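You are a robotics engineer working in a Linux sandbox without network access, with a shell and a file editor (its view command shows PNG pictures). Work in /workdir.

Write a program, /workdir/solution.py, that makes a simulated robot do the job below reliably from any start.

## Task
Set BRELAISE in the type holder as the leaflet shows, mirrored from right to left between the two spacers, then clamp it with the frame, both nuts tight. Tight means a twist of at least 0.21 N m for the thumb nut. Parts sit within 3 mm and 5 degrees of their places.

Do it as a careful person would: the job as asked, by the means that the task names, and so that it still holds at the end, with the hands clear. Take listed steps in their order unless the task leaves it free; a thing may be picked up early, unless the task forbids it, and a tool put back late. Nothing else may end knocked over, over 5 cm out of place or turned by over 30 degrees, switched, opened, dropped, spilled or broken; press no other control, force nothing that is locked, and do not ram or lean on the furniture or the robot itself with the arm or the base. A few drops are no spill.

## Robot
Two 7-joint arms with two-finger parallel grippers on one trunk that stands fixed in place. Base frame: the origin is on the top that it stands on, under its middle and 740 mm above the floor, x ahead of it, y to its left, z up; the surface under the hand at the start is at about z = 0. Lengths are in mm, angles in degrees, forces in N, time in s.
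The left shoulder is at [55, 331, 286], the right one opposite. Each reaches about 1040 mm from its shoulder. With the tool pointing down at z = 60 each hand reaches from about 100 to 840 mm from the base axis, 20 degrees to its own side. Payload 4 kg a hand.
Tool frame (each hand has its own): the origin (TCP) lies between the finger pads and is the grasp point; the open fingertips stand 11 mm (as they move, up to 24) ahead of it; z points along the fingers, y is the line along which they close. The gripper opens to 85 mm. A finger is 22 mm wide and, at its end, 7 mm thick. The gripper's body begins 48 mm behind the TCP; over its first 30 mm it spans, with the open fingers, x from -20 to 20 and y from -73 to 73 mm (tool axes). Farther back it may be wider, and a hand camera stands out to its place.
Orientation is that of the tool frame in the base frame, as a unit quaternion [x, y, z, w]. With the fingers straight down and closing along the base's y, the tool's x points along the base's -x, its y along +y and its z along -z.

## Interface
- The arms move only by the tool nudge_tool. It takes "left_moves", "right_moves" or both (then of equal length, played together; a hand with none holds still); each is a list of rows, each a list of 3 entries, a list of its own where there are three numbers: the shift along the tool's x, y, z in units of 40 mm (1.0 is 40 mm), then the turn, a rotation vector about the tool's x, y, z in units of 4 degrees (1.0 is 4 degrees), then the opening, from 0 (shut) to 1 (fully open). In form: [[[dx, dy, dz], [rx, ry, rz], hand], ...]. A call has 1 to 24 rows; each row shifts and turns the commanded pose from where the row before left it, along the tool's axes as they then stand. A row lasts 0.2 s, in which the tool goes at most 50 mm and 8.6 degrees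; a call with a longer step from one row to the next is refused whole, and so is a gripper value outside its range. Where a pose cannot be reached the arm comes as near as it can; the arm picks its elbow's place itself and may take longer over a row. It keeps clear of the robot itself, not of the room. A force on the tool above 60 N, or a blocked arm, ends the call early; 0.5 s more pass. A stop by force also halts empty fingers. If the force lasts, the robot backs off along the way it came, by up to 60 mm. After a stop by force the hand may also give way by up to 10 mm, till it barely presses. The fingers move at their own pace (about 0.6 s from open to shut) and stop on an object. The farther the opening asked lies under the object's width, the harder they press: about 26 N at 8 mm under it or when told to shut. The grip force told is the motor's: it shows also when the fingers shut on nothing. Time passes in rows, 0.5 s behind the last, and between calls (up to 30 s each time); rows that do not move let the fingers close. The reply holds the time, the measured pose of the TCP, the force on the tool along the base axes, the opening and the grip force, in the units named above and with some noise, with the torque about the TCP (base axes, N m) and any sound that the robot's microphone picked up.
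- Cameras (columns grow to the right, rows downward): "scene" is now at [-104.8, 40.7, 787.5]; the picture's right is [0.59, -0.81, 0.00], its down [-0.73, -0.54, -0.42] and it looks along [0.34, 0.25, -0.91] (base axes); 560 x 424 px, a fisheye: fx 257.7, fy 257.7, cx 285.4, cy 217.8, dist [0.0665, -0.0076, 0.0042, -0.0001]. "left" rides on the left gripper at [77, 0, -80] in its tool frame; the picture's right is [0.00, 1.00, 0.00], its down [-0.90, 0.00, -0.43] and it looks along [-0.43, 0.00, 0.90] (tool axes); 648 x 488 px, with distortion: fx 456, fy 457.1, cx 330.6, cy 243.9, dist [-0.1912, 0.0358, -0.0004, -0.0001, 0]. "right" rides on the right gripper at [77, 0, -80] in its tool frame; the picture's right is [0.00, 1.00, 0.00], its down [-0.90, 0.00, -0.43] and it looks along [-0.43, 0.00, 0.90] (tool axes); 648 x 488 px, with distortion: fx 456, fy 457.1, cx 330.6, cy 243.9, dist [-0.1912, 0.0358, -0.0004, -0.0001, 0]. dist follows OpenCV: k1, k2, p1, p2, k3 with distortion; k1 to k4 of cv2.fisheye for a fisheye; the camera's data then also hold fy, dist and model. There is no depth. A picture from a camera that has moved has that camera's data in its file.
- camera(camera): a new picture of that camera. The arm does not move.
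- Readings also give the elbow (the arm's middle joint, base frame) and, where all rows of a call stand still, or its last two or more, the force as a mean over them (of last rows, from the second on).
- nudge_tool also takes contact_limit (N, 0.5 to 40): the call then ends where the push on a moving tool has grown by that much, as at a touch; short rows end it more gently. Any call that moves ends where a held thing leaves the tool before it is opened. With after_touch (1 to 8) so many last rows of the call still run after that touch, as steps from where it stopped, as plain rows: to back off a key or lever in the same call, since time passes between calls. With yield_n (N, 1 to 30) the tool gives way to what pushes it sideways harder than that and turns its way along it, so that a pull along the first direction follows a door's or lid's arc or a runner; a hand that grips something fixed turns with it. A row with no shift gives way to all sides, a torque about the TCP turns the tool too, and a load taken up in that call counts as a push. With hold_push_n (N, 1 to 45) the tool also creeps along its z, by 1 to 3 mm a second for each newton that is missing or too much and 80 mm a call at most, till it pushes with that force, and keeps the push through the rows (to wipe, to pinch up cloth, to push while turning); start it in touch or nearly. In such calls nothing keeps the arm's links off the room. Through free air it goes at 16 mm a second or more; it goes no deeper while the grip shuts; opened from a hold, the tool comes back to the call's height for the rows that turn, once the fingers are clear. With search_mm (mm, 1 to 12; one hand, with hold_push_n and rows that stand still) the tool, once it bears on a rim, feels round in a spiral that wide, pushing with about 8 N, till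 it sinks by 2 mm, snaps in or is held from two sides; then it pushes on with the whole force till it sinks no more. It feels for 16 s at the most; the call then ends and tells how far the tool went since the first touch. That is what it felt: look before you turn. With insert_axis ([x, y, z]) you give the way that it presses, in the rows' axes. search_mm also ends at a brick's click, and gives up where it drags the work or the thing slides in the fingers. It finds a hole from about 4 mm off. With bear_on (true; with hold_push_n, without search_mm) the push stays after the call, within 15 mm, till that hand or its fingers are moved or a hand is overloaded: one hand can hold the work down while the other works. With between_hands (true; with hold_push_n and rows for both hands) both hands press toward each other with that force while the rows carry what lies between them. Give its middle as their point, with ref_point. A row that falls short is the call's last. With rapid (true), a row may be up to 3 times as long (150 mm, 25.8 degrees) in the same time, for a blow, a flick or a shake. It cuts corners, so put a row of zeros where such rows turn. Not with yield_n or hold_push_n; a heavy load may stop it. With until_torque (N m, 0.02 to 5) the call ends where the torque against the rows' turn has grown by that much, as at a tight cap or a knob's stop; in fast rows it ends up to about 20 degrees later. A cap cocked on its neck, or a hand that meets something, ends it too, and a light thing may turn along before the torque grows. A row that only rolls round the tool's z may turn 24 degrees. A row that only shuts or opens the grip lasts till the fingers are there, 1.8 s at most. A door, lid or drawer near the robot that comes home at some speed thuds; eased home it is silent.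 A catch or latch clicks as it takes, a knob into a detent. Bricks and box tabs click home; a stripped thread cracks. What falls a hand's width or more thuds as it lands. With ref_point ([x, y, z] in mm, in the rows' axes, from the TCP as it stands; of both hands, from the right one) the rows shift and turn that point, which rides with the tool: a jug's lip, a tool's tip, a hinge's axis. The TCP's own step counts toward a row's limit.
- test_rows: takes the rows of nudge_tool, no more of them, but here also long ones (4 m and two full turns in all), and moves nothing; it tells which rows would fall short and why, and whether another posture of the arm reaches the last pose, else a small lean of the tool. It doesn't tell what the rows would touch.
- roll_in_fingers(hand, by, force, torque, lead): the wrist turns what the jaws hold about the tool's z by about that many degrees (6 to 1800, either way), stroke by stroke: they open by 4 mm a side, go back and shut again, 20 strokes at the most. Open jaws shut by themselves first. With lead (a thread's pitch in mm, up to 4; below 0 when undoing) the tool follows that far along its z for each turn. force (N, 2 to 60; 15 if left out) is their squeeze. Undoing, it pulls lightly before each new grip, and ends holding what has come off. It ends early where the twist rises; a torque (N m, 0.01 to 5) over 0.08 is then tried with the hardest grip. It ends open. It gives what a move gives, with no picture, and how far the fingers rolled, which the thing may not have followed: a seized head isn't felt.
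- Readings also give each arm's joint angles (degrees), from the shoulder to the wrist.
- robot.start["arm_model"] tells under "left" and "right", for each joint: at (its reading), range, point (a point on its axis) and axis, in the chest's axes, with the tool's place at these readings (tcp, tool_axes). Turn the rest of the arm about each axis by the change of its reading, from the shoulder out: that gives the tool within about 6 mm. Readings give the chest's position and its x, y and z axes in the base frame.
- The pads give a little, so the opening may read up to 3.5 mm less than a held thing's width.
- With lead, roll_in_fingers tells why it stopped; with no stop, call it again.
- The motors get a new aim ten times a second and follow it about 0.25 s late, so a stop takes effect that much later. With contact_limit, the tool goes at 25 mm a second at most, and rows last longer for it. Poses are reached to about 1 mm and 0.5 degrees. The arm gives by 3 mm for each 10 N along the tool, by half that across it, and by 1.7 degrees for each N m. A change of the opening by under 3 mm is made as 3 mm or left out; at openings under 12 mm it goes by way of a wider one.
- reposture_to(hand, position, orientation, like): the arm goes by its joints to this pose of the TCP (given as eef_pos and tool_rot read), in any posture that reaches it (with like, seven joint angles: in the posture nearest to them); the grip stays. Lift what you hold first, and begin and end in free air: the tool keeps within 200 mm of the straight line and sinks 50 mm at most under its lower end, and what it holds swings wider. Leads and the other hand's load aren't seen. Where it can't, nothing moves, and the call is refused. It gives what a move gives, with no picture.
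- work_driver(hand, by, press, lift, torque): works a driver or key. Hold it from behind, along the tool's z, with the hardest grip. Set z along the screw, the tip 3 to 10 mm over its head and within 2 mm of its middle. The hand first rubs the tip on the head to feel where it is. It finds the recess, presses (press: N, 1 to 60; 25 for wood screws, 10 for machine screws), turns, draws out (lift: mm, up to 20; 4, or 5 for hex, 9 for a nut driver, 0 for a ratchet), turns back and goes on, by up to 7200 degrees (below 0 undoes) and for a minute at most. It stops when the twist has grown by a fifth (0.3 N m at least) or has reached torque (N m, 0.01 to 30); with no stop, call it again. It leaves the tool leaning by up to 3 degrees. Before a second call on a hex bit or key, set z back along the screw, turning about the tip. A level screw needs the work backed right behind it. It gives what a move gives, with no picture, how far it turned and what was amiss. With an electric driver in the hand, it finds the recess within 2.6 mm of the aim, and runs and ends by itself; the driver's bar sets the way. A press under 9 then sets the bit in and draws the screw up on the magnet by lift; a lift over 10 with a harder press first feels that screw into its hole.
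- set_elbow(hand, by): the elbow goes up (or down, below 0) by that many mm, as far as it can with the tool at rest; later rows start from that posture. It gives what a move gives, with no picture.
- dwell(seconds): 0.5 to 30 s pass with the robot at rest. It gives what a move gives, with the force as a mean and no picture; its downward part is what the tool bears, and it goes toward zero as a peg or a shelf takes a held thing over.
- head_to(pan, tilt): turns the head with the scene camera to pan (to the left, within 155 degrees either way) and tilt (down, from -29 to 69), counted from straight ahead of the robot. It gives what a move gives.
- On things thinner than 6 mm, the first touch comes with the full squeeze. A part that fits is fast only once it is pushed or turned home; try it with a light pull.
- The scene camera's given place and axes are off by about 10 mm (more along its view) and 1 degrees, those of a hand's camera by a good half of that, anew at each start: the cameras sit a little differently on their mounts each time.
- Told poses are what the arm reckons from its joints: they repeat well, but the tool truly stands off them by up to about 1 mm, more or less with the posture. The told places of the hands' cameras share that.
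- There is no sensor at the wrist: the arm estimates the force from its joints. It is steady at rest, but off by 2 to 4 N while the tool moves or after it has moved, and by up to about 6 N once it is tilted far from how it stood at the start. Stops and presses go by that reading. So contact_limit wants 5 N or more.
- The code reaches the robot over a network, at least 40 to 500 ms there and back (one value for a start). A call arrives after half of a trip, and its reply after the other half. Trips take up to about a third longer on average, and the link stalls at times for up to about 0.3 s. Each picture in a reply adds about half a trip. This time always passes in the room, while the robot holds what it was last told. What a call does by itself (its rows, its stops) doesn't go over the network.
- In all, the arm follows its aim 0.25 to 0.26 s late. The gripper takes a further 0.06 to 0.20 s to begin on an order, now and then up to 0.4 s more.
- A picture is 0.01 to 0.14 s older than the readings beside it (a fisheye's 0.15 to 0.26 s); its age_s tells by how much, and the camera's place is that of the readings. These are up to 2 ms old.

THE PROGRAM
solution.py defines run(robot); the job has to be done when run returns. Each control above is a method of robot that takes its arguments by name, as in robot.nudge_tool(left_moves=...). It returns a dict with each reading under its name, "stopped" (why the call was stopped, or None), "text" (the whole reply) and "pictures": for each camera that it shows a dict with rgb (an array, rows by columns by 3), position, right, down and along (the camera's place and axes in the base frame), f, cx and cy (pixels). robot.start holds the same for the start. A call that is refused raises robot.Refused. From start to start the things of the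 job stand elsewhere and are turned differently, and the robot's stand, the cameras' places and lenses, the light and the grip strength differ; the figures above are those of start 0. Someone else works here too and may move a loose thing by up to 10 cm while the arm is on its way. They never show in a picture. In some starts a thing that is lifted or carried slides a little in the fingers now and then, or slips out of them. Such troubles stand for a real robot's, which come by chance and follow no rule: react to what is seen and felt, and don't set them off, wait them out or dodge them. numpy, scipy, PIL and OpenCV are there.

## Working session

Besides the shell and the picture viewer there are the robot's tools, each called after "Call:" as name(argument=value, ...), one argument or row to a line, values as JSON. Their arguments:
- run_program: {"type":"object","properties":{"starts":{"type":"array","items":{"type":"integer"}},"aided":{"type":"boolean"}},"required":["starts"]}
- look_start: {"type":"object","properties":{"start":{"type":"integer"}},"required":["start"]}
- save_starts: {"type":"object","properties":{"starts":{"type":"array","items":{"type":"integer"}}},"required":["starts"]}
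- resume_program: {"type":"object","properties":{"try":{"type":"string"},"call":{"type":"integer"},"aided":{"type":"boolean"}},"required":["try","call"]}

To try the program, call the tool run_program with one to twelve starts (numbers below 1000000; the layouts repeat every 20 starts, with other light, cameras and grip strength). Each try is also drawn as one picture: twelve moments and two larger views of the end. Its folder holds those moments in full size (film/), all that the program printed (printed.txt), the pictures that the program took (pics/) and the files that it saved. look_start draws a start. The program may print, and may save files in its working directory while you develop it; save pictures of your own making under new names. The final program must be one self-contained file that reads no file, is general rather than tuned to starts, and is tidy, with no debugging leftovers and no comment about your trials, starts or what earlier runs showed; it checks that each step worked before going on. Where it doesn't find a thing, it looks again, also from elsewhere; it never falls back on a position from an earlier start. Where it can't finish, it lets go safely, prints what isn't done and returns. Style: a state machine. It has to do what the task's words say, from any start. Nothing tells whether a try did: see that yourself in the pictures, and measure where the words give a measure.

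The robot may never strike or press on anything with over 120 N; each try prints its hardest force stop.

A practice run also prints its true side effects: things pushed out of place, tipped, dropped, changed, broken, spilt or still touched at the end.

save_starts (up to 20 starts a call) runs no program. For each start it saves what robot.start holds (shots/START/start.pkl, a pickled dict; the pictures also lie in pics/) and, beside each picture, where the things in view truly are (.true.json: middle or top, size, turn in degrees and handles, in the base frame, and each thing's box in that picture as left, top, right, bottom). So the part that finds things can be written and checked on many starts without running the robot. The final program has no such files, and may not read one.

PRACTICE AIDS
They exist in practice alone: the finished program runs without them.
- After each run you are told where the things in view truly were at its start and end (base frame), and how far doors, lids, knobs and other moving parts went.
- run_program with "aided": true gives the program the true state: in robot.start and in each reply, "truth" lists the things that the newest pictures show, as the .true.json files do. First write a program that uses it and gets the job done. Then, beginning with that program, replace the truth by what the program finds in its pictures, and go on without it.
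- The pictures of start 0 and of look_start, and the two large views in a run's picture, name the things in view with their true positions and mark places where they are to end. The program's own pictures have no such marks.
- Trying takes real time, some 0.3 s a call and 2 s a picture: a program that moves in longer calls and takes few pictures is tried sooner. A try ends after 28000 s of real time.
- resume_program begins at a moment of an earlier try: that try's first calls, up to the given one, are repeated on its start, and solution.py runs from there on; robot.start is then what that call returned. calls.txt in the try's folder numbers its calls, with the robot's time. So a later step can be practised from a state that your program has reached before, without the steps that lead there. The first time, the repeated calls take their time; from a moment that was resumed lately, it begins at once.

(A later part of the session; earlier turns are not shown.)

```bash
cd /workdir/dev; cat p3_cam.py | sed -n 120,308p; sed -n 275,411p p6_bench.py
```

```text
        column, row = np.moveaxis(np.rint(pixels).astype(int), -1, 0)
        return image[..., np.clip(row, 0, image.shape[-2] - 1), np.clip(column, 0, image.shape[-1] - 1)]

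    def shows(self, pixels):
        """Whether pixels lie in the picture and aren't hidden by the robot."""
        return self.at(self.hidden, pixels) == 0

    def cover(self, corners, grow=0, mask=None):
        """Mark the outline of a convex body in a mask."""
        mask = np.zeros_like(self.hidden) if mask is None else mask
        hull = cv2.convexHull(np.rint(self.project(corners)).astype(np.int32))
        cv2.fillConvexPoly(mask, hull, 1)
        return cv2.polylines(mask, [hull], True, 1, 2 * int(grow) + 1)

    def hide(self, corners, grow=3):
        self.cover(corners, grow, self.hidden)
        self.blurred.clear()

    def hide_capsules(self, capsules):
        ball = np.array([p for p in product((-1, 0, 1), repeat=3) if any(p)], float)
        ball /= norm(ball, axis=1)[:, None]
        for a, b, radius in capsules:
            stops = np.linspace(a, b, int(norm(b - a) / 60) + 2)
            for pair in zip(stops, stops[1:]):
                if (np.array(pair) - self.eye).dot(self.camera[:3, 2]).min() > radius:
                    self.hide(np.vstack([end + 1.05 * radius * ball for end in pair]))


def sample(image, pixels):
    """Values of an image at pixels (..., 2), interpolated."""
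    rows, columns = image.shape[:2]
    x = np.clip(pixels[..., 0], 0, columns - 1.001)
    y = np.clip(pixels[..., 1], 0, rows - 1.001)
    i, j = y.astype(int), x.astype(int)
    u, v = (x - j).astype(np.float32), (y - i).astype(np.float32)
    if image.ndim == 3:
        u, v = u[..., None], v[..., None]
    return (image[i, j] * (1 - u) + image[i, j + 1] * u) * (1 - v) + (image[i + 1, j] * (1 - u) + image[i + 1, j + 1] * u) * v


def edge(a, b, spacing, trim=1.0):
    """Points along a straight edge, each with the edge's direction: rows of six numbers."""
    a, b = np.array(a, float), np.array(b, float)
    length = norm(b - a)
    direction = (b - a) / length
    at = np.linspace(trim, length - trim, max(2, int(length / spacing)))[:, None]
    return np.c_[a + at * direction, np.tile(direction, (len(at), 1))]


def outline(length, width, z, spacing, trim=1.5):
    corners = [(x * length / 2, y * width / 2, z) for x, y in ((-1, -1), (1, -1), (1, 1), (-1, 1))]
    return np.vstack([edge(corners[k - 1], corners[k], spacing, trim) for k in range(4)])


def ring(x, z, radius, count):
    angle = np.arange(count) * 2 * np.pi / count
    cos, sin = np.cos(angle), np.sin(angle)
    return np.c_[x + radius * cos, radius * sin, z + 0 * cos, -sin, cos, 0 * cos]


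def placed(matrix, edges):
    return np.c_[apply(matrix, edges[:, :3]), edges[:, 3:6] @ matrix[:3, :3].T]


def find_edges(view, edges, reach):
    """For each edge point, the sharpest step in the picture within `reach` pixels across it."""
    pixels = view.project(edges[:, :3])
    along = view.project(edges[:, :3] + 0.1 * edges[:, 3:6]) - pixels
    along /= np.maximum(norm(along, axis=1), 1e-9)[:, None]
    across = along[:, ::-1] * [1, -1]
    offsets = np.arange(-reach - 1, reach + 1.01, 0.5)
    line = pixels[:, None] + across[:, None] * offsets[:, None]
    profile = sum(sample(view.tone, line + k * along[:, None]) for k in (-1.2, 0, 1.2)) / 3
    step = np.sqrt(((profile[:, 3:] - profile[:, :-3]) ** 2).mean(-1))
    offsets = offsets[3:] - 0.75
    best = (step * (1 - 0.4 * (offsets / reach) ** 2)).argmax(1)
    inner = np.clip(best, 1, len(offsets) - 2)
    before, peak, after = (step[np.arange(len(step)), inner + k] for k in (-1, 0, 1))
    offset = offsets[inner] + 0.25 * np.clip((before - after) / np.minimum(before - 2 * peak + after, -1e-6), -2, 2)
    return pixels + across * offset[:, None], across, np.where(best == inner, peak, 0)


@dataclass
class Fit:
    values: np.ndarray
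    matched: float      # share of the edge points in view that lie on an edge of the picture
    shown: int          # number of edge points in view
    spread: np.ndarray  # standard deviation of the values


def fit_edges(model, prior, reaches, least_step=4.0, start=None):
    """Fit values so that the edges of model(values), a list of (view, edges), meet those pictured.

    The values are expected near zero, with the standard deviations in `prior`.
    """
    prior = np.asarray(prior, float)
    values = np.zeros(len(prior)) if start is None else np.array(start, float)

    def pixels(at):
        return np.vstack([view.project(edges[:, :3]) for view, edges in model(at)])

    for reach in reaches:
        found = [(*find_edges(view, edges, reach), view.shows(view.project(edges[:, :3])))
                 for view, edges in model(values)]
        target, across, step, shown = (np.concatenate(column) for column in zip(*found))
        trust = shown * (step > least_step) * np.minimum(step / (3 * least_step), 1)
        here = pixels(values)
        slope = np.stack([((pixels(values + 0.01 * unit) - here) * across).sum(1) / 0.01
                          for unit in np.eye(len(values))], 1)
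        miss, change = ((here - target) * across).sum(1), np.zeros(len(values))
        for scale in (reach, reach / 2, reach / 4, reach / 4):
            weight = trust / (1 + ((miss + slope @ change) / scale) ** 2) / 0.5 ** 2
            normal = slope.T @ (slope * weight[:, None]) + np.diag(prior ** -2)
            change = -np.linalg.solve(normal, slope.T @ (weight * miss) + values / prior ** 2)
        values = values + change
    on_edge = (trust > 0) & (np.abs(miss + slope @ change) < 0.8)
    return Fit(values, on_edge.sum() / max(shown.sum(), 1), int(shown.sum()), np.sqrt(np.diag(inv(normal))))


def pad_edges(opening):
    """The edges of both finger pads that the hand's camera sees, in the tool frame."""
    pad = np.vstack([edge((-11, 0, -34), (-11, 0, -5), 1.2), edge((-6, 0, 0), (6, 0, 0), 0.9, 0.3),
                     edge((11, 1.43, -35), (11, 1.43, -5), 1.2), edge((10.05, 0, -2.1), (10.05, 6, -2.1), 0.8, 0.7),
                     edge((11, 1.4, -37.5), (11, 6.4, -37.5), 1.0)])
    pad += [0, opening / 2, fingertip(opening), 0, 0, 0]
    return np.vstack([pad, pad * [1, -1, 1, 1, -1, 1]])


class HandCamera:
    """A hand's camera, whose true place on its mount is found from pictures of the fingers."""

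    def __init__(self, picture, tool):
        told = inv(tool) @ told_pose(picture)
        tilt = np.degrees(np.arctan2(-told[0, 2], told[2, 2]))
        self.told = shift(*told[:3, 3]) @ turn(Y, -tilt) @ turn(Z, 90)
        self.mount = self.told
        self.calibrated = False
        self.white = (180, 180, 180)

    def view(self, picture, tool, opening):
        """The picture's own axes are finer than the tool's reading, so they give the hand's turn."""
        tool = pose((told_pose(picture) @ inv(self.told))[:3, :3], tool[:3, 3])
        view = View(picture, tool @ self.mount, tool, self.white)
        half, tip = opening / 2, fingertip(opening)
        for side in (-1, 1):
            for x, y, z in ((11, (0, 6.5), (0, -38)), (7.5, (6, 14), (-5, -45)), (20, (-2, 38), (-35, -55))):
                corners = [(a, side * (half + b), tip + c) for a, b, c in product((-x, x), y, z)]
                view.hide(apply(tool, corners), 3 if self.calibrated else 30)
        return view

    def calibrate(self, shots):
        """Fit the mount to (picture, opening) pairs taken over bare table. Returns the share matched."""
        views = [View(picture, self.told) for picture, _ in shots]
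        offsets = np.array(list(product(np.arange(-24, 25, 1.5), np.arange(-18, 19), np.arange(-36, 37, 3))))
        contrast = 0
        for view, (_, opening) in zip(views, shots):
            shade = np.log(cv2.GaussianBlur(view.tone.mean(2), (0, 0), 2) + 5)
            inside, outside = view.at(shade, view.project(finger_probes(opening)[:, None] - offsets[:, None]))
            contrast = contrast + (outside - inside).mean(1)
        start = shift(*offsets[contrast.argmax()]) @ self.told

        def model(values):
            for view in views:
                view.camera = start @ twist(values)
            return [(view, pad_edges(opening + extra)) for view, (_, opening), extra in zip(views, shots, values[6:])]

        fit = fit_edges(model, [10] * 3 + [2] * 3 + [0.15] * len(shots), (9, 6, 4, 2.5, 1.5, 1.5), 8)
        if fit.matched > 0.8:
            self.mount, self.calibrated = start @ twist(fit.values), True
            self.white = table_colour(views[0].rgb[60:300, 160:480].reshape(-1, 3))
        return self.calibrated


def table_colour(pixels):
    """The table's colour, from pixels that mostly show it."""
    pixels = pixels.astype(float)
    pale = np.ptp(pixels, axis=1) < 0.25 * pixels.max(1)
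    bright = pixels[:, 1] >= np.median(pixels[:, 1])
    return np.median(pixels[pale & bright] if (pale & bright).any() else pixels, 0)


def finger_probes(opening):
    """Points just inside and just outside the outline of the pads' dark faces."""
    inside = [(-9, 0, z) for z in (-8, -16, -24)] + [(x, 0, -2) for x in (-4, 0, 4, 7)]
    outside = [(-11, -1.5, z) for z in (-8, -16, -24)] + [(x, -1, 1) for x in (-4, 0, 4)] + [(11, 1, 2)]
    probes = np.array([inside, outside]) + [0, opening / 2, fingertip(opening)]
    return np.concatenate([probes, probes * [1, -1, 1]], 1)


        near = [(*xy, self.floor_at((*xy, 0)) + rise) for rise in (11, 20)
                for xy in point[:2] + list(product(range(-40, 41, 4), repeat=2))]
        brass = self.stray_brass(views, np.array(near))
        middle = point if brass is None else brass
        around = middle + ring(0, 0, 7, 12)[:, :3]
        brassy = np.mean([view.at(view.colours["brass"], view.project(around)) for view in views]) > 0.3
        places = [(*middle[:2], floor) for floor in sorted({self.floor_at(spot) for spot in around})]
        if not self.add(views, UNREAD if brassy else [SPACER, NUT], places, 16):
            self.barren.append(point)

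    def brass_on_holder(self, views):
        return self.stray_brass(views, apply(self.holder.pose, list(product(range(-124, 125, 4), range(-24, 25, 4), [28, 37]))))

    def search_holder(self, views, shape):
        """Look in several views for a part that has fallen on the holder."""
        places = {(x, 0, self.floor_at(apply(self.holder.pose, [(x, y, 0)])[0]))
                  for x, y in product(range(-108, 109, 36), (0, 20))}
        self.add(views, [shape], apply(self.holder.pose, sorted(places)), 24)

    def add(self, views, shapes, places, spread):
        """Take in the part that several views show near one of these places, with the known ones blanked out."""
        sure, mounted = [thing for thing in self.loose if not thing.guessed], self.on_holder()
        known, floor = sure + mounted, max(place[2] for place in places)
        for view, thing in product(views, sure + [part for part in mounted if part.corners()[:, 2].max() > floor + 1]):
            for box in thing.boxes():
                view.hide(corners_of([box]), 1)
        others = Boxes([box for thing in [self.holder, *known] for box in thing.boxes()])
        thing = identify(views, shapes, places, spread, others)
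        if not thing or self.overlaps(thing, known):
            return False
        self.loose = [other for other in self.loose if not self.overlaps(thing, [other])] + [thing]
        return True

    def stray_brass(self, views, points):
        """The one of these points where all the views show brass that belongs to no known part, or None."""
        parts = self.on_holder() + [part for part in self.loose if not part.guessed]
        bodies = [part.corners() for part in parts] + [corners_of(self.holder.boxes(2)[3:4])]
        densities = []
        for view in views:
            scale, known = view.scale(points.mean(0)), np.zeros_like(view.hidden)
            for body in bodies:
                view.cover(body, 2 * scale, known)
            brass = np.float32(view.colours["brass"] & (known == 0))
            densities.append(view.at(cv2.GaussianBlur(brass, (0, 0), 8 * scale), view.project(points)))
        density = np.mean(densities, 0) + np.min(densities, 0)
        return points[density.argmax()] if density.max() > 0.55 else None

    def plainly_shows(self, view, thing):
        margin = apply(shift(*thing.middle()), ring(0, 8, 24, 16)[:, :3])
        return (norm(thing.middle() - view.eye) < FAR_SIGHT - 50 and view.shows(view.project(margin)).all()
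                and in_view(view, thing, self.screens([thing])) > 0.7)

    def free_standing(self, thing):
        return self.on_table(thing.middle()) and not self.overlaps(thing, self.on_holder())

    @staticmethod
    def overlaps(thing, others):
        """The one among others that stands in the same place, or None."""
        return next((other for other in others if (other.shape is FRAME) == (thing.shape is FRAME)
                     and norm(other.middle() - thing.middle()) < (np.inf if thing.shape is FRAME else 11)), None)

    def follow(self, view, thing):
        """A known part, refitted, if it still shows where it was."""
        others = self.screens([thing])
        if in_view(view, thing, others) < 0.6 or norm(thing.middle() - view.eye) > FAR_SIGHT:
            return []
        where = search(view, thing.shape, turned(thing, (-3, 0, 3)), 3, 1, others=others)[1]
        seen, fit = refine(view, replace(thing, pose=where), 1.2, on_level(1.5, 4, 0.02, 0.02), others)
        if thing.shape.name in LETTERS and thing.upright():
            return [seen] if legibility(view, seen) > 0.8 else []
        if thing.guessed:
            return [seen] if fit.matched > 0.55 and enclosed(view, seen, others) else []
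        return [seen if fit.matched > 0.5 else thing] if fit.matched > 0.35 else []

    def see_mounted(self, views, index):
        """Measure a mounted part's pose on the holder. Returns whether the views show it in its place."""
        parts, axes = self.on_holder(), self.holder.pose
        shape = parts.pop(index).shape
        place = place_of(index).pose
        others = Boxes([box for other in [self.holder, *parts] for box in other.boxes()])
        if shape is NUT:
            where = search(views, shape, [axes @ shift(z=6) @ place], 8, 0.5, np.eye(3)[2:], others)[1]
            prior, limits = [0.3, 0.3, 2, 0.1, 0.1, 0.1], [2, 2, 7.5, 2, 2, 2]
            place = shift(z=5) @ place
        elif shape is FRAME:
            where, prior, limits = axes @ place, [1, 1, 2, 1, 1, 0.5], [2, 2, 1.8, 3, 0.8, 1]
        else:
            where = search(views, shape, [axes @ place], 3.5, 0.5, axes[None, :3, X], others)[1]
            prior, limits = [1, 0.4, 0.1, 0.1, 0.1, 1], [2.7, 1.5, 1, 2, 2, 4]
        seen, fit = refine(views, Thing(shape, where), 2 if shape is FRAME else 0.8, prior, others, axes)
        if shape.name in LETTERS:
            there = max(legibility(view, refine(view, seen, 0.8, on_level(0.5, 1))[0]) for view in views) > 0.75
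        else:
            there = fit.matched > 0.5 and fit.shown > 25
        if there and (np.abs(untwist(inv(axes @ place) @ seen.pose)) < limits).all():
            self.mounted[index] = Thing(shape, inv(axes) @ seen.pose)
            return True
        return False

    @property
    def frames(self):
        return [thing for thing in self.loose if thing.shape is FRAME]

    def red_pixels(self, view):
        patches = blobs(morph(view.colours["red"], cv2.MORPH_OPEN, 3), 150 * (view.focal[0] / view.eye[2]) ** 2)
        patches = [patch for patch in patches if self.on_table(view.ground(patch, 20).mean(0))]
        return np.vstack(patches)[::5] if patches else []

    def find_frame(self, view):
        """The frame, if the view shows it: a guess, unless it is where it was or lies flat on its posts or the table."""
        red, others = self.red_pixels(view), self.screens(self.frames)
        if not len(red) or len(self.mounted) > len(ROW):
            return []
        for frame in self.frames:
            cover = view.cover(frame.corners(), 3 * view.scale(frame.middle()))
            if not frame.guessed and view.at(cover, red).mean() > 0.9:
                seen, matched = fit_frame([view], frame, on_level(1.5, 0.7, 0.05, 0.03), others, 6)
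                return [seen if matched > 0.55 else frame]
        middle = np.median(view.ground(red, 20), 0)
        bottom = FRAME_REST if self.floor_at(middle) == TRAY_FLOOR else 0
        rough = fit_region(view, FRAME, "red", bottom + FRAME_THICKNESS, middle, 110)[1]
        if not rough or norm(middle - view.eye) > FAR_SIGHT:
            return []
        rough.pose = search(view, FRAME, shift(z=bottom) @ turned(rough, np.arange(-2, 2.1, 0.5)), 8, 1.3)[1]
        frame, matched = fit_frame([view], rough, on_level(3, 2, 0.05, 0.03), others, 70)
        return [frame] if matched > 0.72 and in_view(view, frame) > 0.55 else rough_frame(view, red)

    def study_frame(self, views):
        """Measure from several views how the frame lies."""
        if all(frame.guessed for frame in self.frames):
            self.loose = [thing for thing in self.loose if thing.shape is not FRAME]
            options = [leaning_frame(views, rough, self.screens()) for view, height in product(views, (19, STUD_TOP))
                       for rough in rough_frame(view, self.red_pixels(view), height)]
            frame, matched = max(options, key=itemgetter(1), default=(None, 0))
            self.loose += [frame] if matched > 0.5 else []
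```

```bash
cd /workdir/dev; cat p8_hands.py; cat dbg.py dbg2.py; cat tr.sh st.sh sm.sh lg.sh
```

```text
# ---------------------------------------------------------------------------------------------
# Skills of the working hand
# ---------------------------------------------------------------------------------------------

SAFE_HEIGHT = 52.0      # above every part that may lie about unseen
UNSEEN_PARTS = Thing(Shape("unseen", [slab(3000, 3000, 0, 34)], None), np.eye(4))
TIGHT_TORQUE = 0.21     # the least that counts as tight
NUT_TORQUE, NUT_LEAD = 0.4, 1.0
UNSEEN_ROOM = Boxes([slab(400, 1600, 0, 280, x=560)])


class Hands:
    """One arm works while the other is parked beside the table."""

    def __init__(self, robot):
        self.link = Link(robot)
        self.arms = left, right = [Arm(self.link, name) for name in ("left", "right")]
        left.other, right.other = right, left
        self.arm = left
        self.bench = None
        self.held = None    # the part in the fingers, with its pose in the tool frame
        self.looks = []     # where the camera stood when it looked for something

    def hold(self, part):
        """Take note of what the fingers hold; it needs room to tip in them."""
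        self.held = part
        self.arm.load = part and np.vstack([load_spheres(part.shape, turn(Y, tip) @ part.pose) for tip in (-12, 0, 12)])

    def holds(self):
        return self.held is not None and self.arm.width() > 6

    def aloft(self, arm, tool):
        """A pose, raised until hand and load clear what may lie on the table."""
        spheres = hand_spheres(round(max(arm.opening, arm.width()), 1))
        spheres = spheres if arm.load is None else np.vstack([spheres, arm.load])
        lowest = (apply(tool, spheres[:, :3])[:, 2] - spheres[:, 3]).min()
        return shift(z=max(SAFE_HEIGHT - lowest, 0)) @ tool

    def rise(self, arm):
        """Go straight up into the clear, as far as the arm can."""
        tool = self.aloft(arm, arm.aim)
        why = arm.line(tool, step=14) if tool[2, 3] > arm.aim[2, 3] + 1 else None
        arm.expect(why != "out of reach" and why)

    def go(self, tool, arm=None):
        """Rise, travel and come down to a pose."""
        arm = arm or self.arm
        distance, angle = gap(arm.aim, tool)
        if distance > 20 or angle > 12:
            self.rise(arm)
            arm.travel(self.aloft(arm, tool), self.bench.boxes(extra=[UNSEEN_PARTS]))
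        arm.move(tool)

    def park(self, arm):
        if arm.parked:
            return
        if self.bench:
            self.go(arm.parking, arm)
        else:
            arm.move(shift(z=max(350 - arm.aim[2, 3], 0)) @ arm.aim)
            arm.travel(arm.parking, UNSEEN_ROOM)
        arm.parked = True

    def engage(self, arm):
        self.park(arm.other)
        self.arm, arm.parked = arm, False
        if not arm.camera.calibrated:
            self.calibrate()
        return arm

    def calibrate(self):
        """Find the place of the hand's camera from its fingers, seen against bare table."""
        arm, boxes = self.arm, self.bench.boxes(extra=[UNSEEN_PARTS])
        for x, y, _ in self.bench.spots(70, [arm.shoulder + [400, 0, 0], self.bench.holder.middle()])[:8]:
            tools = shift(x, y, 105) @ turn(Z, range(0, 360, 30)) @ DOWN @ shift(55)
            angles, fits = arm.inverse(tools)
            for k in np.argsort(strain(angles) + np.abs(angles - arm.angles()).max(1)):
                if fits[k] and arm.room(angles[k], boxes, FULL_OPENING) > 0:
                    self.go(tools[k])
                    shots = []
                    for opening in (FULL_OPENING, 38):
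                        arm.grip(opening, 4)
                        shots.append((self.link.picture(arm.name), arm.width()))
                    if arm.camera.calibrate(shots):
                        return
                    break
        raise Trouble(f"the {arm.name} camera doesn't show its fingers plainly")

    def survey(self, pan, tilt):
        """The head's view of the table."""
        self.link.call("head_to", pan=pan, tilt=tilt)
        self.link.call("dwell", seconds=0.5)
        picture = self.link.picture("scene")
        view = View(picture, told_pose(picture))
        view.hide_capsules(self.arm.body() + self.arm.capsules() + self.arm.other.capsules())
        return view

    def observe(self):
        """Take a picture with the working hand, and bring what is known up to date."""
        arm = self.arm
        view = arm.camera.view(self.link.picture(arm.name), arm.pose(), arm.width())
        view.hide_capsules(arm.body() + arm.other.capsules())
        if self.held:
            self.hold(see_held(view, self.held) or self.held)
            for box in Thing(self.held.shape, view.tool @ self.held.pose).boxes(0.5):
                view.hide(corners_of([box]))
        self.bench.update(view)
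        return view

    def look_at(self, point, distance=320, slant=0):
        """Observe a point from a side not tried lately. Returns the view, or None if no camera gets one."""
        leans = [np.eye(4)] + [turn(Z, side) @ turn(Y, tilt) @ turn(Z, -side)
                               for tilt in (18, 36) for side in range(0, 360, 45)]
        turns = np.vstack([lean @ turn(Z, range(0, 360, 20)) @ DOWN for lean in leans])
        options = []
        for arm in self.arms:
            cameras = turns @ arm.camera.mount
            sights = cameras[:, :3, :3] @ [0, -0.12, 1]
            eyes = point - distance * sights
            tools = turns.copy()
            tools[:, :3, 3] = eyes - cameras[:, :3, 3]
            angles, fits = arm.inverse(tools)
            slants = np.degrees(np.arccos(np.clip(-sights[:, 2], -1, 1)))
            cost = 0.5 * np.abs(angles - arm.angles()).max(1) + tilt_of(tools) + 0.05 * (slants - slant) ** 2
            cost += strain(angles) + 60 * (arm is not self.arm) + 3 * np.maximum(np.abs(angles[:, 0]) - 105, 0)
            for age, eye in enumerate(self.looks[:-9:-1]):
                cost += np.maximum(0.4 * distance + 3 * slant - norm(eyes - eye, axis=1), 0) * (1.5 if age < 2 else 0.3)
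            options += [(cost[k], arm, tools[k], angles[k], eyes[k]) for k in np.flatnonzero(fits & (slants < 46))]
        boxes = self.bench.boxes(extra=[UNSEEN_PARTS])
        barred = []
        for _, arm, tool, angles, eye in sorted(options, key=first_of):
            if len(barred) > 8 or any(other is arm and np.abs(angles - shut).max() < 40 for other, shut in barred):
                continue
            sight = np.linspace(eye, point, 30)
            open_sight = min((to_segment(sight, a, b) - radius).min() for a, b, radius in arm.body()) > 15
            if open_sight and arm.room(angles, boxes, FULL_OPENING) > 5:
                self.engage(arm)
                arm.opening = FULL_OPENING
                try:
                    self.go(tool)
                except NoWay:
                    barred.append((arm, angles))
                    continue
                self.looks.append(eye)
                return self.observe()
        return None

    def look_round(self, point, distance):
        """Views of a point from three sides, brought into line with one another by the holder where it shows."""
        views = [(self.look_at(point, distance, 32), self.bench.holder.pose) for _ in range(3)]
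        views = [(view, holder) for view, holder in views if view]
        if len(views) < 2:
            self.bench.dismiss(point)
            self.bench.barren += [point] * 2
            raise Trouble("no camera gets a look there")
        for view, holder in views if apart(shift(*point), self.bench.holder.pose) < 60 else ():
            view.camera = self.bench.holder.pose @ inv(holder) @ view.camera
        return [view for view, _ in views]

    def tool_for(self, where):
        """The tool's pose that puts the held part at a pose on the holder."""
        return self.bench.holder.pose @ where @ inv(self.held.pose)

    def miss(self, where):
        """How the held part stands off a pose on the holder, along and about the holder's axes."""
        return untwist(inv(self.bench.holder.pose @ where) @ self.arm.pose() @ self.held.pose)

    def align(self, where, tolerance):
        """Bring the held part to a pose on the holder, by pictures and the arm's readings."""
        for _ in range(3):
            self.arm.move(self.tool_for(where), step=10)
            before = self.tool_for(where)
            self.watch()
            if max(gap(before, self.tool_for(where))) < 1.5:
                break
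        self.steer(where, tolerance)

    def watch(self):
        """Observe while mounting a part; the holder has to show."""
        self.observe()
        if self.bench.holder.doubt:
            raise Trouble("the type holder isn't where it was")
        if not self.holds():
            raise Trouble(f"the {name_of(self.held.shape)} has slipped out of the fingers")

    def steer(self, where, tolerance):
        """Make up for what the arm falls short of a pose on the holder."""
        goal = self.bench.holder.pose @ where
        for _ in range(4):
            miss = self.miss(where)
            if (np.abs(miss) < tolerance).all():
                return
            self.arm.move(goal @ twist(-0.7 * miss) @ inv(goal) @ self.arm.aim)

    def shift_by(self, x=0.0, y=0.0, z=0.0):
        """Shift gently along the holder's axes; the arm gives way to what it meets."""
        total = self.bench.holder.pose[:3, :3] @ [x, y, z]
        self.arm.expect(self.arm.line(shift(*total) @ self.arm.aim, 2.5))

    def lower(self, depth, wiggle):
        """Go straight down, or down a helix of this radius to feel for a close fit."""
        count, start = int(np.ceil(depth / (0.35 if wiggle else 2.5))), self.arm.aim
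        helix = [shift(wiggle * np.cos(k), wiggle * np.sin(k), -depth * k / count) @ start for k in range(1, count)]
        self.arm.expect(self.arm.follow(helix + [shift(z=-depth) @ start]))

    def roll(self, degrees):
        """Turn a nut clockwise with the fingers. Returns whether the twist rose to the tightening torque."""
        arm = self.arm
        reply = self.link.call("roll_in_fingers", hand=arm.name, by=degrees, force=15, torque=NUT_TORQUE, lead=NUT_LEAD)
        arm.aim, arm.opening = arm.pose(), arm.width()
        why = reply["stopped"] or ""
        slipped = re.search(r"at about ([\d.]+) N m", why)
        return "torque asked" in why or bool(slipped) and float(slipped[1]) > 1.5 * TIGHT_TORQUE

    def release(self, spare):
        """Open the fingers a little and draw back along them."""
        arm = self.arm
        arm.grip(arm.width() + spare, 3)
        self.hold(None)
        why = arm.line(arm.aim @ shift(z=-HOVER), step=14)
        arm.expect(why != "out of reach" and why)

    def retreat(self):
        """Leave an awkward posture for an easy one, high above the table."""
        arm = self.arm
        outward = (arm.aim[:3, 3] - arm.shoulder) * [1, 1, 0]
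        spot = arm.shoulder * [1, 1, 0] + outward / norm(outward) * np.clip(norm(outward), 380, 560)
        arm.line(shift(z=max(130 - arm.aim[2, 3], 0)) @ arm.aim, step=14)
        ready = flat(*spot[:2], 330, np.degrees(np.arctan2(outward[1], outward[0])) + 180) @ DOWN
        arm.reposture(arm.inverse(ready)[0])
import pickle as _pk, time as _tm
_LOG=open('log.txt','w'); _T0=_tm.time()
np.set_printoptions(suppress=True,linewidth=200,precision=2)
def P(*a): print('%4d'%(_tm.time()-_T0),*a,file=_LOG,flush=True)
_call=Link.call
_N=[0]
def _dcall(self,control,**k):
    _N[0]+=1
    try: r=_call(self,control,**k)
    except Exception as e:
        P('#%d'%_N[0],control,'REFUSED',e); raise
    if control=='camera':
        p=dict(r['pictures'][k['camera']]); p['truth']=r.get('truth'); p['reading']={a:b for a,b in self.reading.items() if a not in ('pictures','text','truth','arm_model')}
        p['rgb']=cv2.imencode('.png',np.ascontiguousarray(p['rgb']))[1]
        p['extra']=_EXTRA()
        _pk.dump(p,open('p%04d_%s.pkl'%(_N[0],k['camera']),'wb')); P('#%d'%_N[0],'camera',k['camera'])
    elif 'clock' in r:
        h=k.get('hand') or ('left' if 'left_moves' in k else 'right')
        ex=[l for l in r['text'].split('\n') if not l.startswith(('stops so far','left_','right_','chest','head','clock','right joints','left joints'))]
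        P('#%d'%_N[0],'t%.0f'%r['clock'],control.split('_')[0],h[0],len(k.get(h+'_moves',[])),{a:b for a,b in k.items() if a not in ('hand','position','orientation','like',h+'_moves')} or '',r[h+'_eef_pos'],'F',r[h+'_ft_force'],'w',r[h+'_gripper_width'],'J',[int(v) for v in r[h+'_joint angles']],('STOP '+str(r['stopped'])) if r['stopped'] else '',ex or '')
    return r
Link.call=_dcall
def _EXTRA(): return None

_JOB=[None]
_init=Job.__init__
def _i(self,robot):
    _init(self,robot); _JOB[0]=self
Job.__init__=_i
def _snap():
    j=_JOB[0]; b=j.bench
    th=lambda t:(t.shape.name,t.shape.width,t.pose,t.doubt,t.guessed)
    return dict(cams={a.name:(a.camera.told,a.camera.mount,a.camera.calibrated,a.camera.white) for a in j.hands.arms},
        held=j.hands.held and th(j.hands.held),
        bench=b and dict(table=b.table,large=[th(t) for t in b.large.values()],loose=[th(t) for t in b.loose],mounted=[th(t) for t in b.mounted],proved=b.row_proved,rough={k.name:v for k,v in b.rough.items()}))
_EXTRA=_snap
def _wrap(name):
    f=getattr(Job,name)
    def g(self):
        P('==',name.upper(),'step',self.step,'@%d'%_N[0]); _save(self,name)
        try: r=f(self)
        except Exception as e:
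            P('!!',type(e).__name__,e)
            if not isinstance(e,Trouble):
                import traceback; P(traceback.format_exc())
            raise
        if r is State.APPROACH:
            m=self.move; P('   move',m.arm.name,m.part.shape.name,m.part.middle(),'yaw %.0f'%yaw_of(m.part.pose),'mounts',m.mounts,'tilt %.0f open %.0f cost %.0f'%(tilt_of(m.tool()),m.opening,m.cost))
        return r
    setattr(Job,name,g)
for _s in State:
    if hasattr(Job,_s.name.lower()): _wrap(_s.name.lower())
_obs=Hands.observe
def _o(self,*a,**k):
    h0=self.held; H0=self.bench.holder.pose; v=_obs(self,*a,**k)
    d=untwist(inv(H0)@self.bench.holder.pose)
    P('   holder',self.bench.holder.pose[:2,3],'%.2f'%yaw_of(self.bench.holder.pose),'d',d[[0,1,5]],'LOST'*bool(self.bench.holder.doubt),'loose',''.join((t.shape.name[0] if t.upright() else '('+t.shape.name[0]+')')+'?'*t.guessed for t in self.bench.loose),'h%d'%len(self.bench.hints),
      *(('held d',untwist(inv(shift(*apply(h0.pose,[h0.shape.middle])[0]))@self.held.pose@inv(h0.pose)@shift(*apply(h0.pose,[h0.shape.middle])[0]))) if h0 and self.held else ()))
    return v
Hands.observe=_o
_miss=Hands.miss
def _m(self,w):
    r=_miss(self,w); P('   miss',r,'aim-pose',self.arm.aim[:3,3]-self.arm.pose()[:3,3]); return r
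Hands.miss=_m
_sm=Bench.see_mounted
def _s2(self,v,i):
    r=_sm(self,v,i); P('   mounted',self.mounted[i].shape.name,np.round(untwist(inv(place_of(i).pose)@self.mounted[i].pose),1) if r else 'NO'); return r
Bench.see_mounted=_s2
_cal=HandCamera.calibrate
def _c(self,shots):
    r=_cal(self,shots); P('   calib',r,untwist(inv(self.told)@self.mount),self.white); return r
HandCamera.calibrate=_c
import io as _io, base64 as _b64, zlib as _zl
_SH={(s.name,s.width):s for s in [*LETTERS.values(),SPACER,*UNREAD,HOLDER,FRAME,NUT,LEAFLET,TYPE_TRAY,CLAMP_TRAY,CLOTH_TRAY]}
class _Pk(_pk.Pickler):
    def persistent_id(s,o):
        j=_JOB[0]
        if o is j.robot: return ('robot',)
        if o is j.hands.link: return ('link',)
        if isinstance(o,Shape): return ('shape',o.name,o.width)
        if isinstance(o,State): return ('state',o.name)
        if isinstance(o,type) and globals().get(o.__name__) is o and o.__module__==Job.__module__: return ('cls',o.__name__)
def _save(job,name):
    with open('s%04d_%s.st'%(_N[0],name),'wb') as f: _Pk(f).dump(job)
def _load(robot,data):
    link=Link(robot)
    class U(_pk.Unpickler):
        def persistent_load(s,k): return {'robot':lambda:robot,'link':lambda:link,'shape':lambda:_SH[k[1:]],'state':lambda:State[k[1]],'cls':lambda:globals()[k[1]]}[k[0]]()
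    j=U(_io.BytesIO(_zl.decompress(_b64.b64decode(data)))).load(); _JOB[0]=j; return j

def _desc(t): return '%s%g [%.0f %.0f %.0f] tilt %.0f'%(t.shape.name,t.shape.width,*t.middle(),np.degrees(np.arccos(np.clip(t.pose[2,2],-1,1))))
_TRUTH=[[]]
_pic=Link.picture
def _p2(self,camera):
    r=self.call("camera",camera=camera); _TRUTH[0]=(r.get('truth') or [])+_TRUTH[0][:80]; return r["pictures"][camera]
Link.picture=_p2
_idf=identify
def identify(views,shapes,places,spread,others):
    t0=_tm.time(); r=_idf(views,shapes,places,spread,others); c=r.middle() if r else np.mean(places,0)
    tr=[q for q in _TRUTH[0] if any(w in q['name'] for w in ('block','spacer','nut')) and norm((c-q['centre'])[:2])<(12 if r else 25)][:1]
    P('   identify',len(places),np.round(np.mean(places,0)),'->',r and _desc(r),'TRUE',[(q['name'][:8],q['centre'],q['tilt']) for q in tr],'%.0fs'%(_tm.time()-t0)); return r
identify=identify
#!/bin/bash
# tr.sh TAG -> troubles of each try
cd /workdir/runs; for r in $1_start*; do echo -n "$r $(grep -c '#[0-9]' $r/log.txt) calls $(tail -1 $r/log.txt | awk '{print $1}')s: "; awk '/== /{st=$3; n=$6; sp=$5} /!!/{ $1=""; sub(/!! (Trouble )?/,""); sub(/stopped in row [0-9]+ \([a-z]+ hand\): /,""); sub(/stopped \([a-z]+ hand\): /,""); sub(/the (left|right) hand was stopped: /,"stop:"); sub(/has slipped out of the fingers/,"slip"); sub(/stop:the held thing left the tool.*/,"SLIP"); printf "%s%s/%s:%s; ", substr(st,1,5), n, sp, substr($0,2,34)}' $r/log.txt | sed -E 's/[A-Z_]+@[0-9]+\/[0-9]+:INJECT drop; [A-Z_]+(@[0-9]+\/[0-9]+):stop:injected drop/INJ\1/g; s/letter //g; s/ is in its way//g' | cut -c1-${2:-520}; echo; grep -h "Not done" $r/printed.txt | head -1; done
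#!/bin/bash
# st.sh TAG -> counts of states, failed identifications, NO checks
cd /workdir/runs; for r in $1_start*; do echo -n "$r "; awk '/== /{c[$3]++} /identify.*-> None/{n++} /mounted .* NO/{m=m " " $3} END{printf "search %d study %d(none %d) appr %d grasp %d down %d insp %d tight %d NO:%s\n", c["SEARCH"],c["STUDY"],n,c["APPROACH"],c["GRASP"],c["SET_DOWN"],c["INSPECT"],c["TIGHTEN"],m}' $r/log.txt; done
#!/bin/bash
# sm.sh RUN  -> one line a step
grep -E "==|!!|move |mounted|identify|Traceback" /workdir/runs/$1/log.txt | sed -E 's/^ *[0-9]+ //; s/  +/ /g' | awk '/== (CHOOSE|APPROACH|GRASP)/{next} /^==/{printf "%s%s ", substr($2,1,9), $5; next} /move/{printf "\n[%s %s %s %s %s] ", substr($2,1,1),$3,$4 $5 "," $6,($0~/mounts True/?"M":"relay"),"t" $(NF-4) "c" $NF; next} /mounted/{printf "{%s} ", substr($0,10,44); next} {printf "%s ", $0}' | sed 's/Trouble //g' | cut -c1-${2:-330}; echo
#!/bin/bash
# lg.sh RUN FROM TO  -> compact log between call numbers
awk -v a=$2 -v b=$3 '{ if (match($0,/#[0-9]+/)) n=substr($0,RSTART+1,RLENGTH-1)+0; if (n>=a && n<=b) print }' /workdir/runs/$1/log.txt | sed -E 's/^ *[0-9]+ //; s/ J \[[^]]*\]//; s/  +/ /g' | grep -v '^#[0-9]* camera' | cut -c1-${4:-190}
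```

```bash
cd /workdir/dev; grep -n "^def \|^class " p5_see.py; sed -n '/^def search/,/^def on_level/p' p5_see.py | head -120; ./st.sh 023
```

```text
11:def seen_edges(view, shape, where, others=None):
19:def edge_scores(view, shape, poses, offsets, axes, step, others):
35:def search(views, shape, poses, radius, step, axes=LEVEL, others=None):
44:def turned(thing, angles, axis=Z, axes=np.eye(4)):
50:def refine(views, thing, reach, prior, others=None, axes=np.eye(4)):
70:def silhouette(view, thing):
77:def on_level(shift_by, turn_by, rise=0.1, tilt=0.1):
82:def level(where):
87:def blobs(mask, least):
94:def morph(mask, kind, size):
99:def filled(mask):
107:def rectangle(points):
117:def glyph_template(letter, points, blur, parallax=0.0):
126:def correlate(values, weights, mask):
132:def glyph_bank():
144:def legibility(view, thing):
157:def glyph_matches(view, plane, cells):
180:def read_letters(view, floor_at):
204:def fit_region(view, shape, colour, height, near, radius):
224:def find_holder(view, mask):
237:def find_leaflet(view):
253:def read_scene(view):
287:def leanings(shape):
295:def odd_patches(view, known):
307:def part_like(view, patch):
314:def colour_share(views, thing, colour):
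320:def right_colour(views, thing):
326:def likely_parts(views, shapes, places, spread, others, leaning=False):
351:def guess(view, patch, floor_at, others):
368:def identify(views, shapes, places, spread, others):
383:def centred(in_hand, planned):
389:def slide_frame(views, frame, reach):
395:def fit_frame(views, frame, prior, others, reach):
403:def rough_frame(view, red, height=19):
411:def leaning_frame(views, rough, others):
420:def see_held(view, held):
441:def clear_of_borders(view, thing):
445:def enclosed(view, thing, others):
453:def plainness(views, thing, others=None):
457:def in_view(view, thing, others=None):
def search(views, shape, poses, radius, step, axes=LEVEL, others=None):
    """Score and pose of the best match with the edges in one or more views, of poses shifted along the axes."""
    ticks = np.arange(-(radius // step), radius // step + 1) * step
    offsets = np.array([offset for offset in product(ticks, repeat=len(axes)) if norm(offset) <= radius])
    scores = np.mean([edge_scores(view, shape, poses, offsets, axes, step, others) for view in np.atleast_1d(views)], 0)
    best, offset = np.unravel_index(scores.argmax(), scores.shape)
    return scores.max(), shift(*offsets[offset] @ axes) @ poses[best]


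def turned(thing, angles, axis=Z, axes=np.eye(4)):
    """The poses of a thing turned about its middle."""
    pivot = pose(axes[:3, :3], thing.middle())
    return pivot @ turn(axis, angles) @ inv(pivot) @ thing.pose


def refine(views, thing, reach, prior, others=None, axes=np.eye(4)):
    """The thing with its edges fitted to one or more views, and the fit. `reach` is in millimetres."""
    views = np.atleast_1d(views)
    pivot = pose(axes[:3, :3], thing.middle())
    start = inv(pivot) @ thing.pose
    edges = [seen_edges(view, thing.shape, thing.pose, others) for view in views]
    if sum(map(len, edges)) < 10:
        return thing, Fit(np.zeros(6), 0.0, 0, np.array(prior))

    def model(values):
        errors = np.r_[0, 0, 0, values[6:]].reshape(-1, 3)
        return [(view, placed(shift(*error) @ pivot @ twist(values) @ start, seen))
                for view, seen, error in zip(views, edges, errors)]

    first = max(2.0, reach * views[0].scale(thing.middle()))
    fit = fit_edges(model, [*prior] + [ARM_ERROR] * 3 * (len(views) - 1),
                    np.geomspace(first, 1.5, 3 + (first > 5)).tolist() + [1.5])
    return replace(thing, pose=pivot @ twist(fit.values) @ start), fit


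def silhouette(view, thing):
    """The thing with only those of its edges that bound it in the picture."""
    points = apply(thing.pose, thing.shape.edges[:, :3])
    outer = view.at(cv2.erode(view.cover(points), np.ones((5, 5), np.uint8)), view.project(points)) == 0
    return Thing(replace(thing.shape, edges=thing.shape.edges[outer]), thing.pose)


def on_level(shift_by, turn_by, rise=0.1, tilt=0.1):
023_start80 search 50 study 6(none 0) appr 73 grasp 25 down 9 insp 2 tight 7 NO: spacer
023_start81 search 5 study 7(none 2) appr 17 grasp 17 down 5 insp 3 tight 8 NO:
023_start82 search 3 study 5(none 1) appr 16 grasp 16 down 2 insp 1 tight 9 NO:
023_start83 search 0 study 6(none 2) appr 17 grasp 17 down 2 insp 3 tight 9 NO: frame
023_start84 search 3 study 5(none 0) appr 16 grasp 16 down 4 insp 1 tight 9 NO:
023_start85 search 2 study 5(none 1) appr 15 grasp 15 down 2 insp 1 tight 8 NO:
023_start86 search 1 study 4(none 0) appr 17 grasp 17 down 4 insp 1 tight 9 NO:
023_start87 search 1 study 5(none 0) appr 16 grasp 15 down 2 insp 1 tight 11 NO:
023_start88 search 1 study 4(none 0) appr 14 grasp 14 down 1 insp 4 tight 8 NO: nut nut nut
023_start89 search 1 study 4(none 0) appr 16 grasp 16 down 2 insp 1 tight 8 NO:
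023_start90 search 1 study 4(none 0) appr 17 grasp 16 down 3 insp 1 tight 9 NO:
023_start91 search 0 study 5(none 1) appr 14 grasp 14 down 1 insp 1 tight 8 NO:
```

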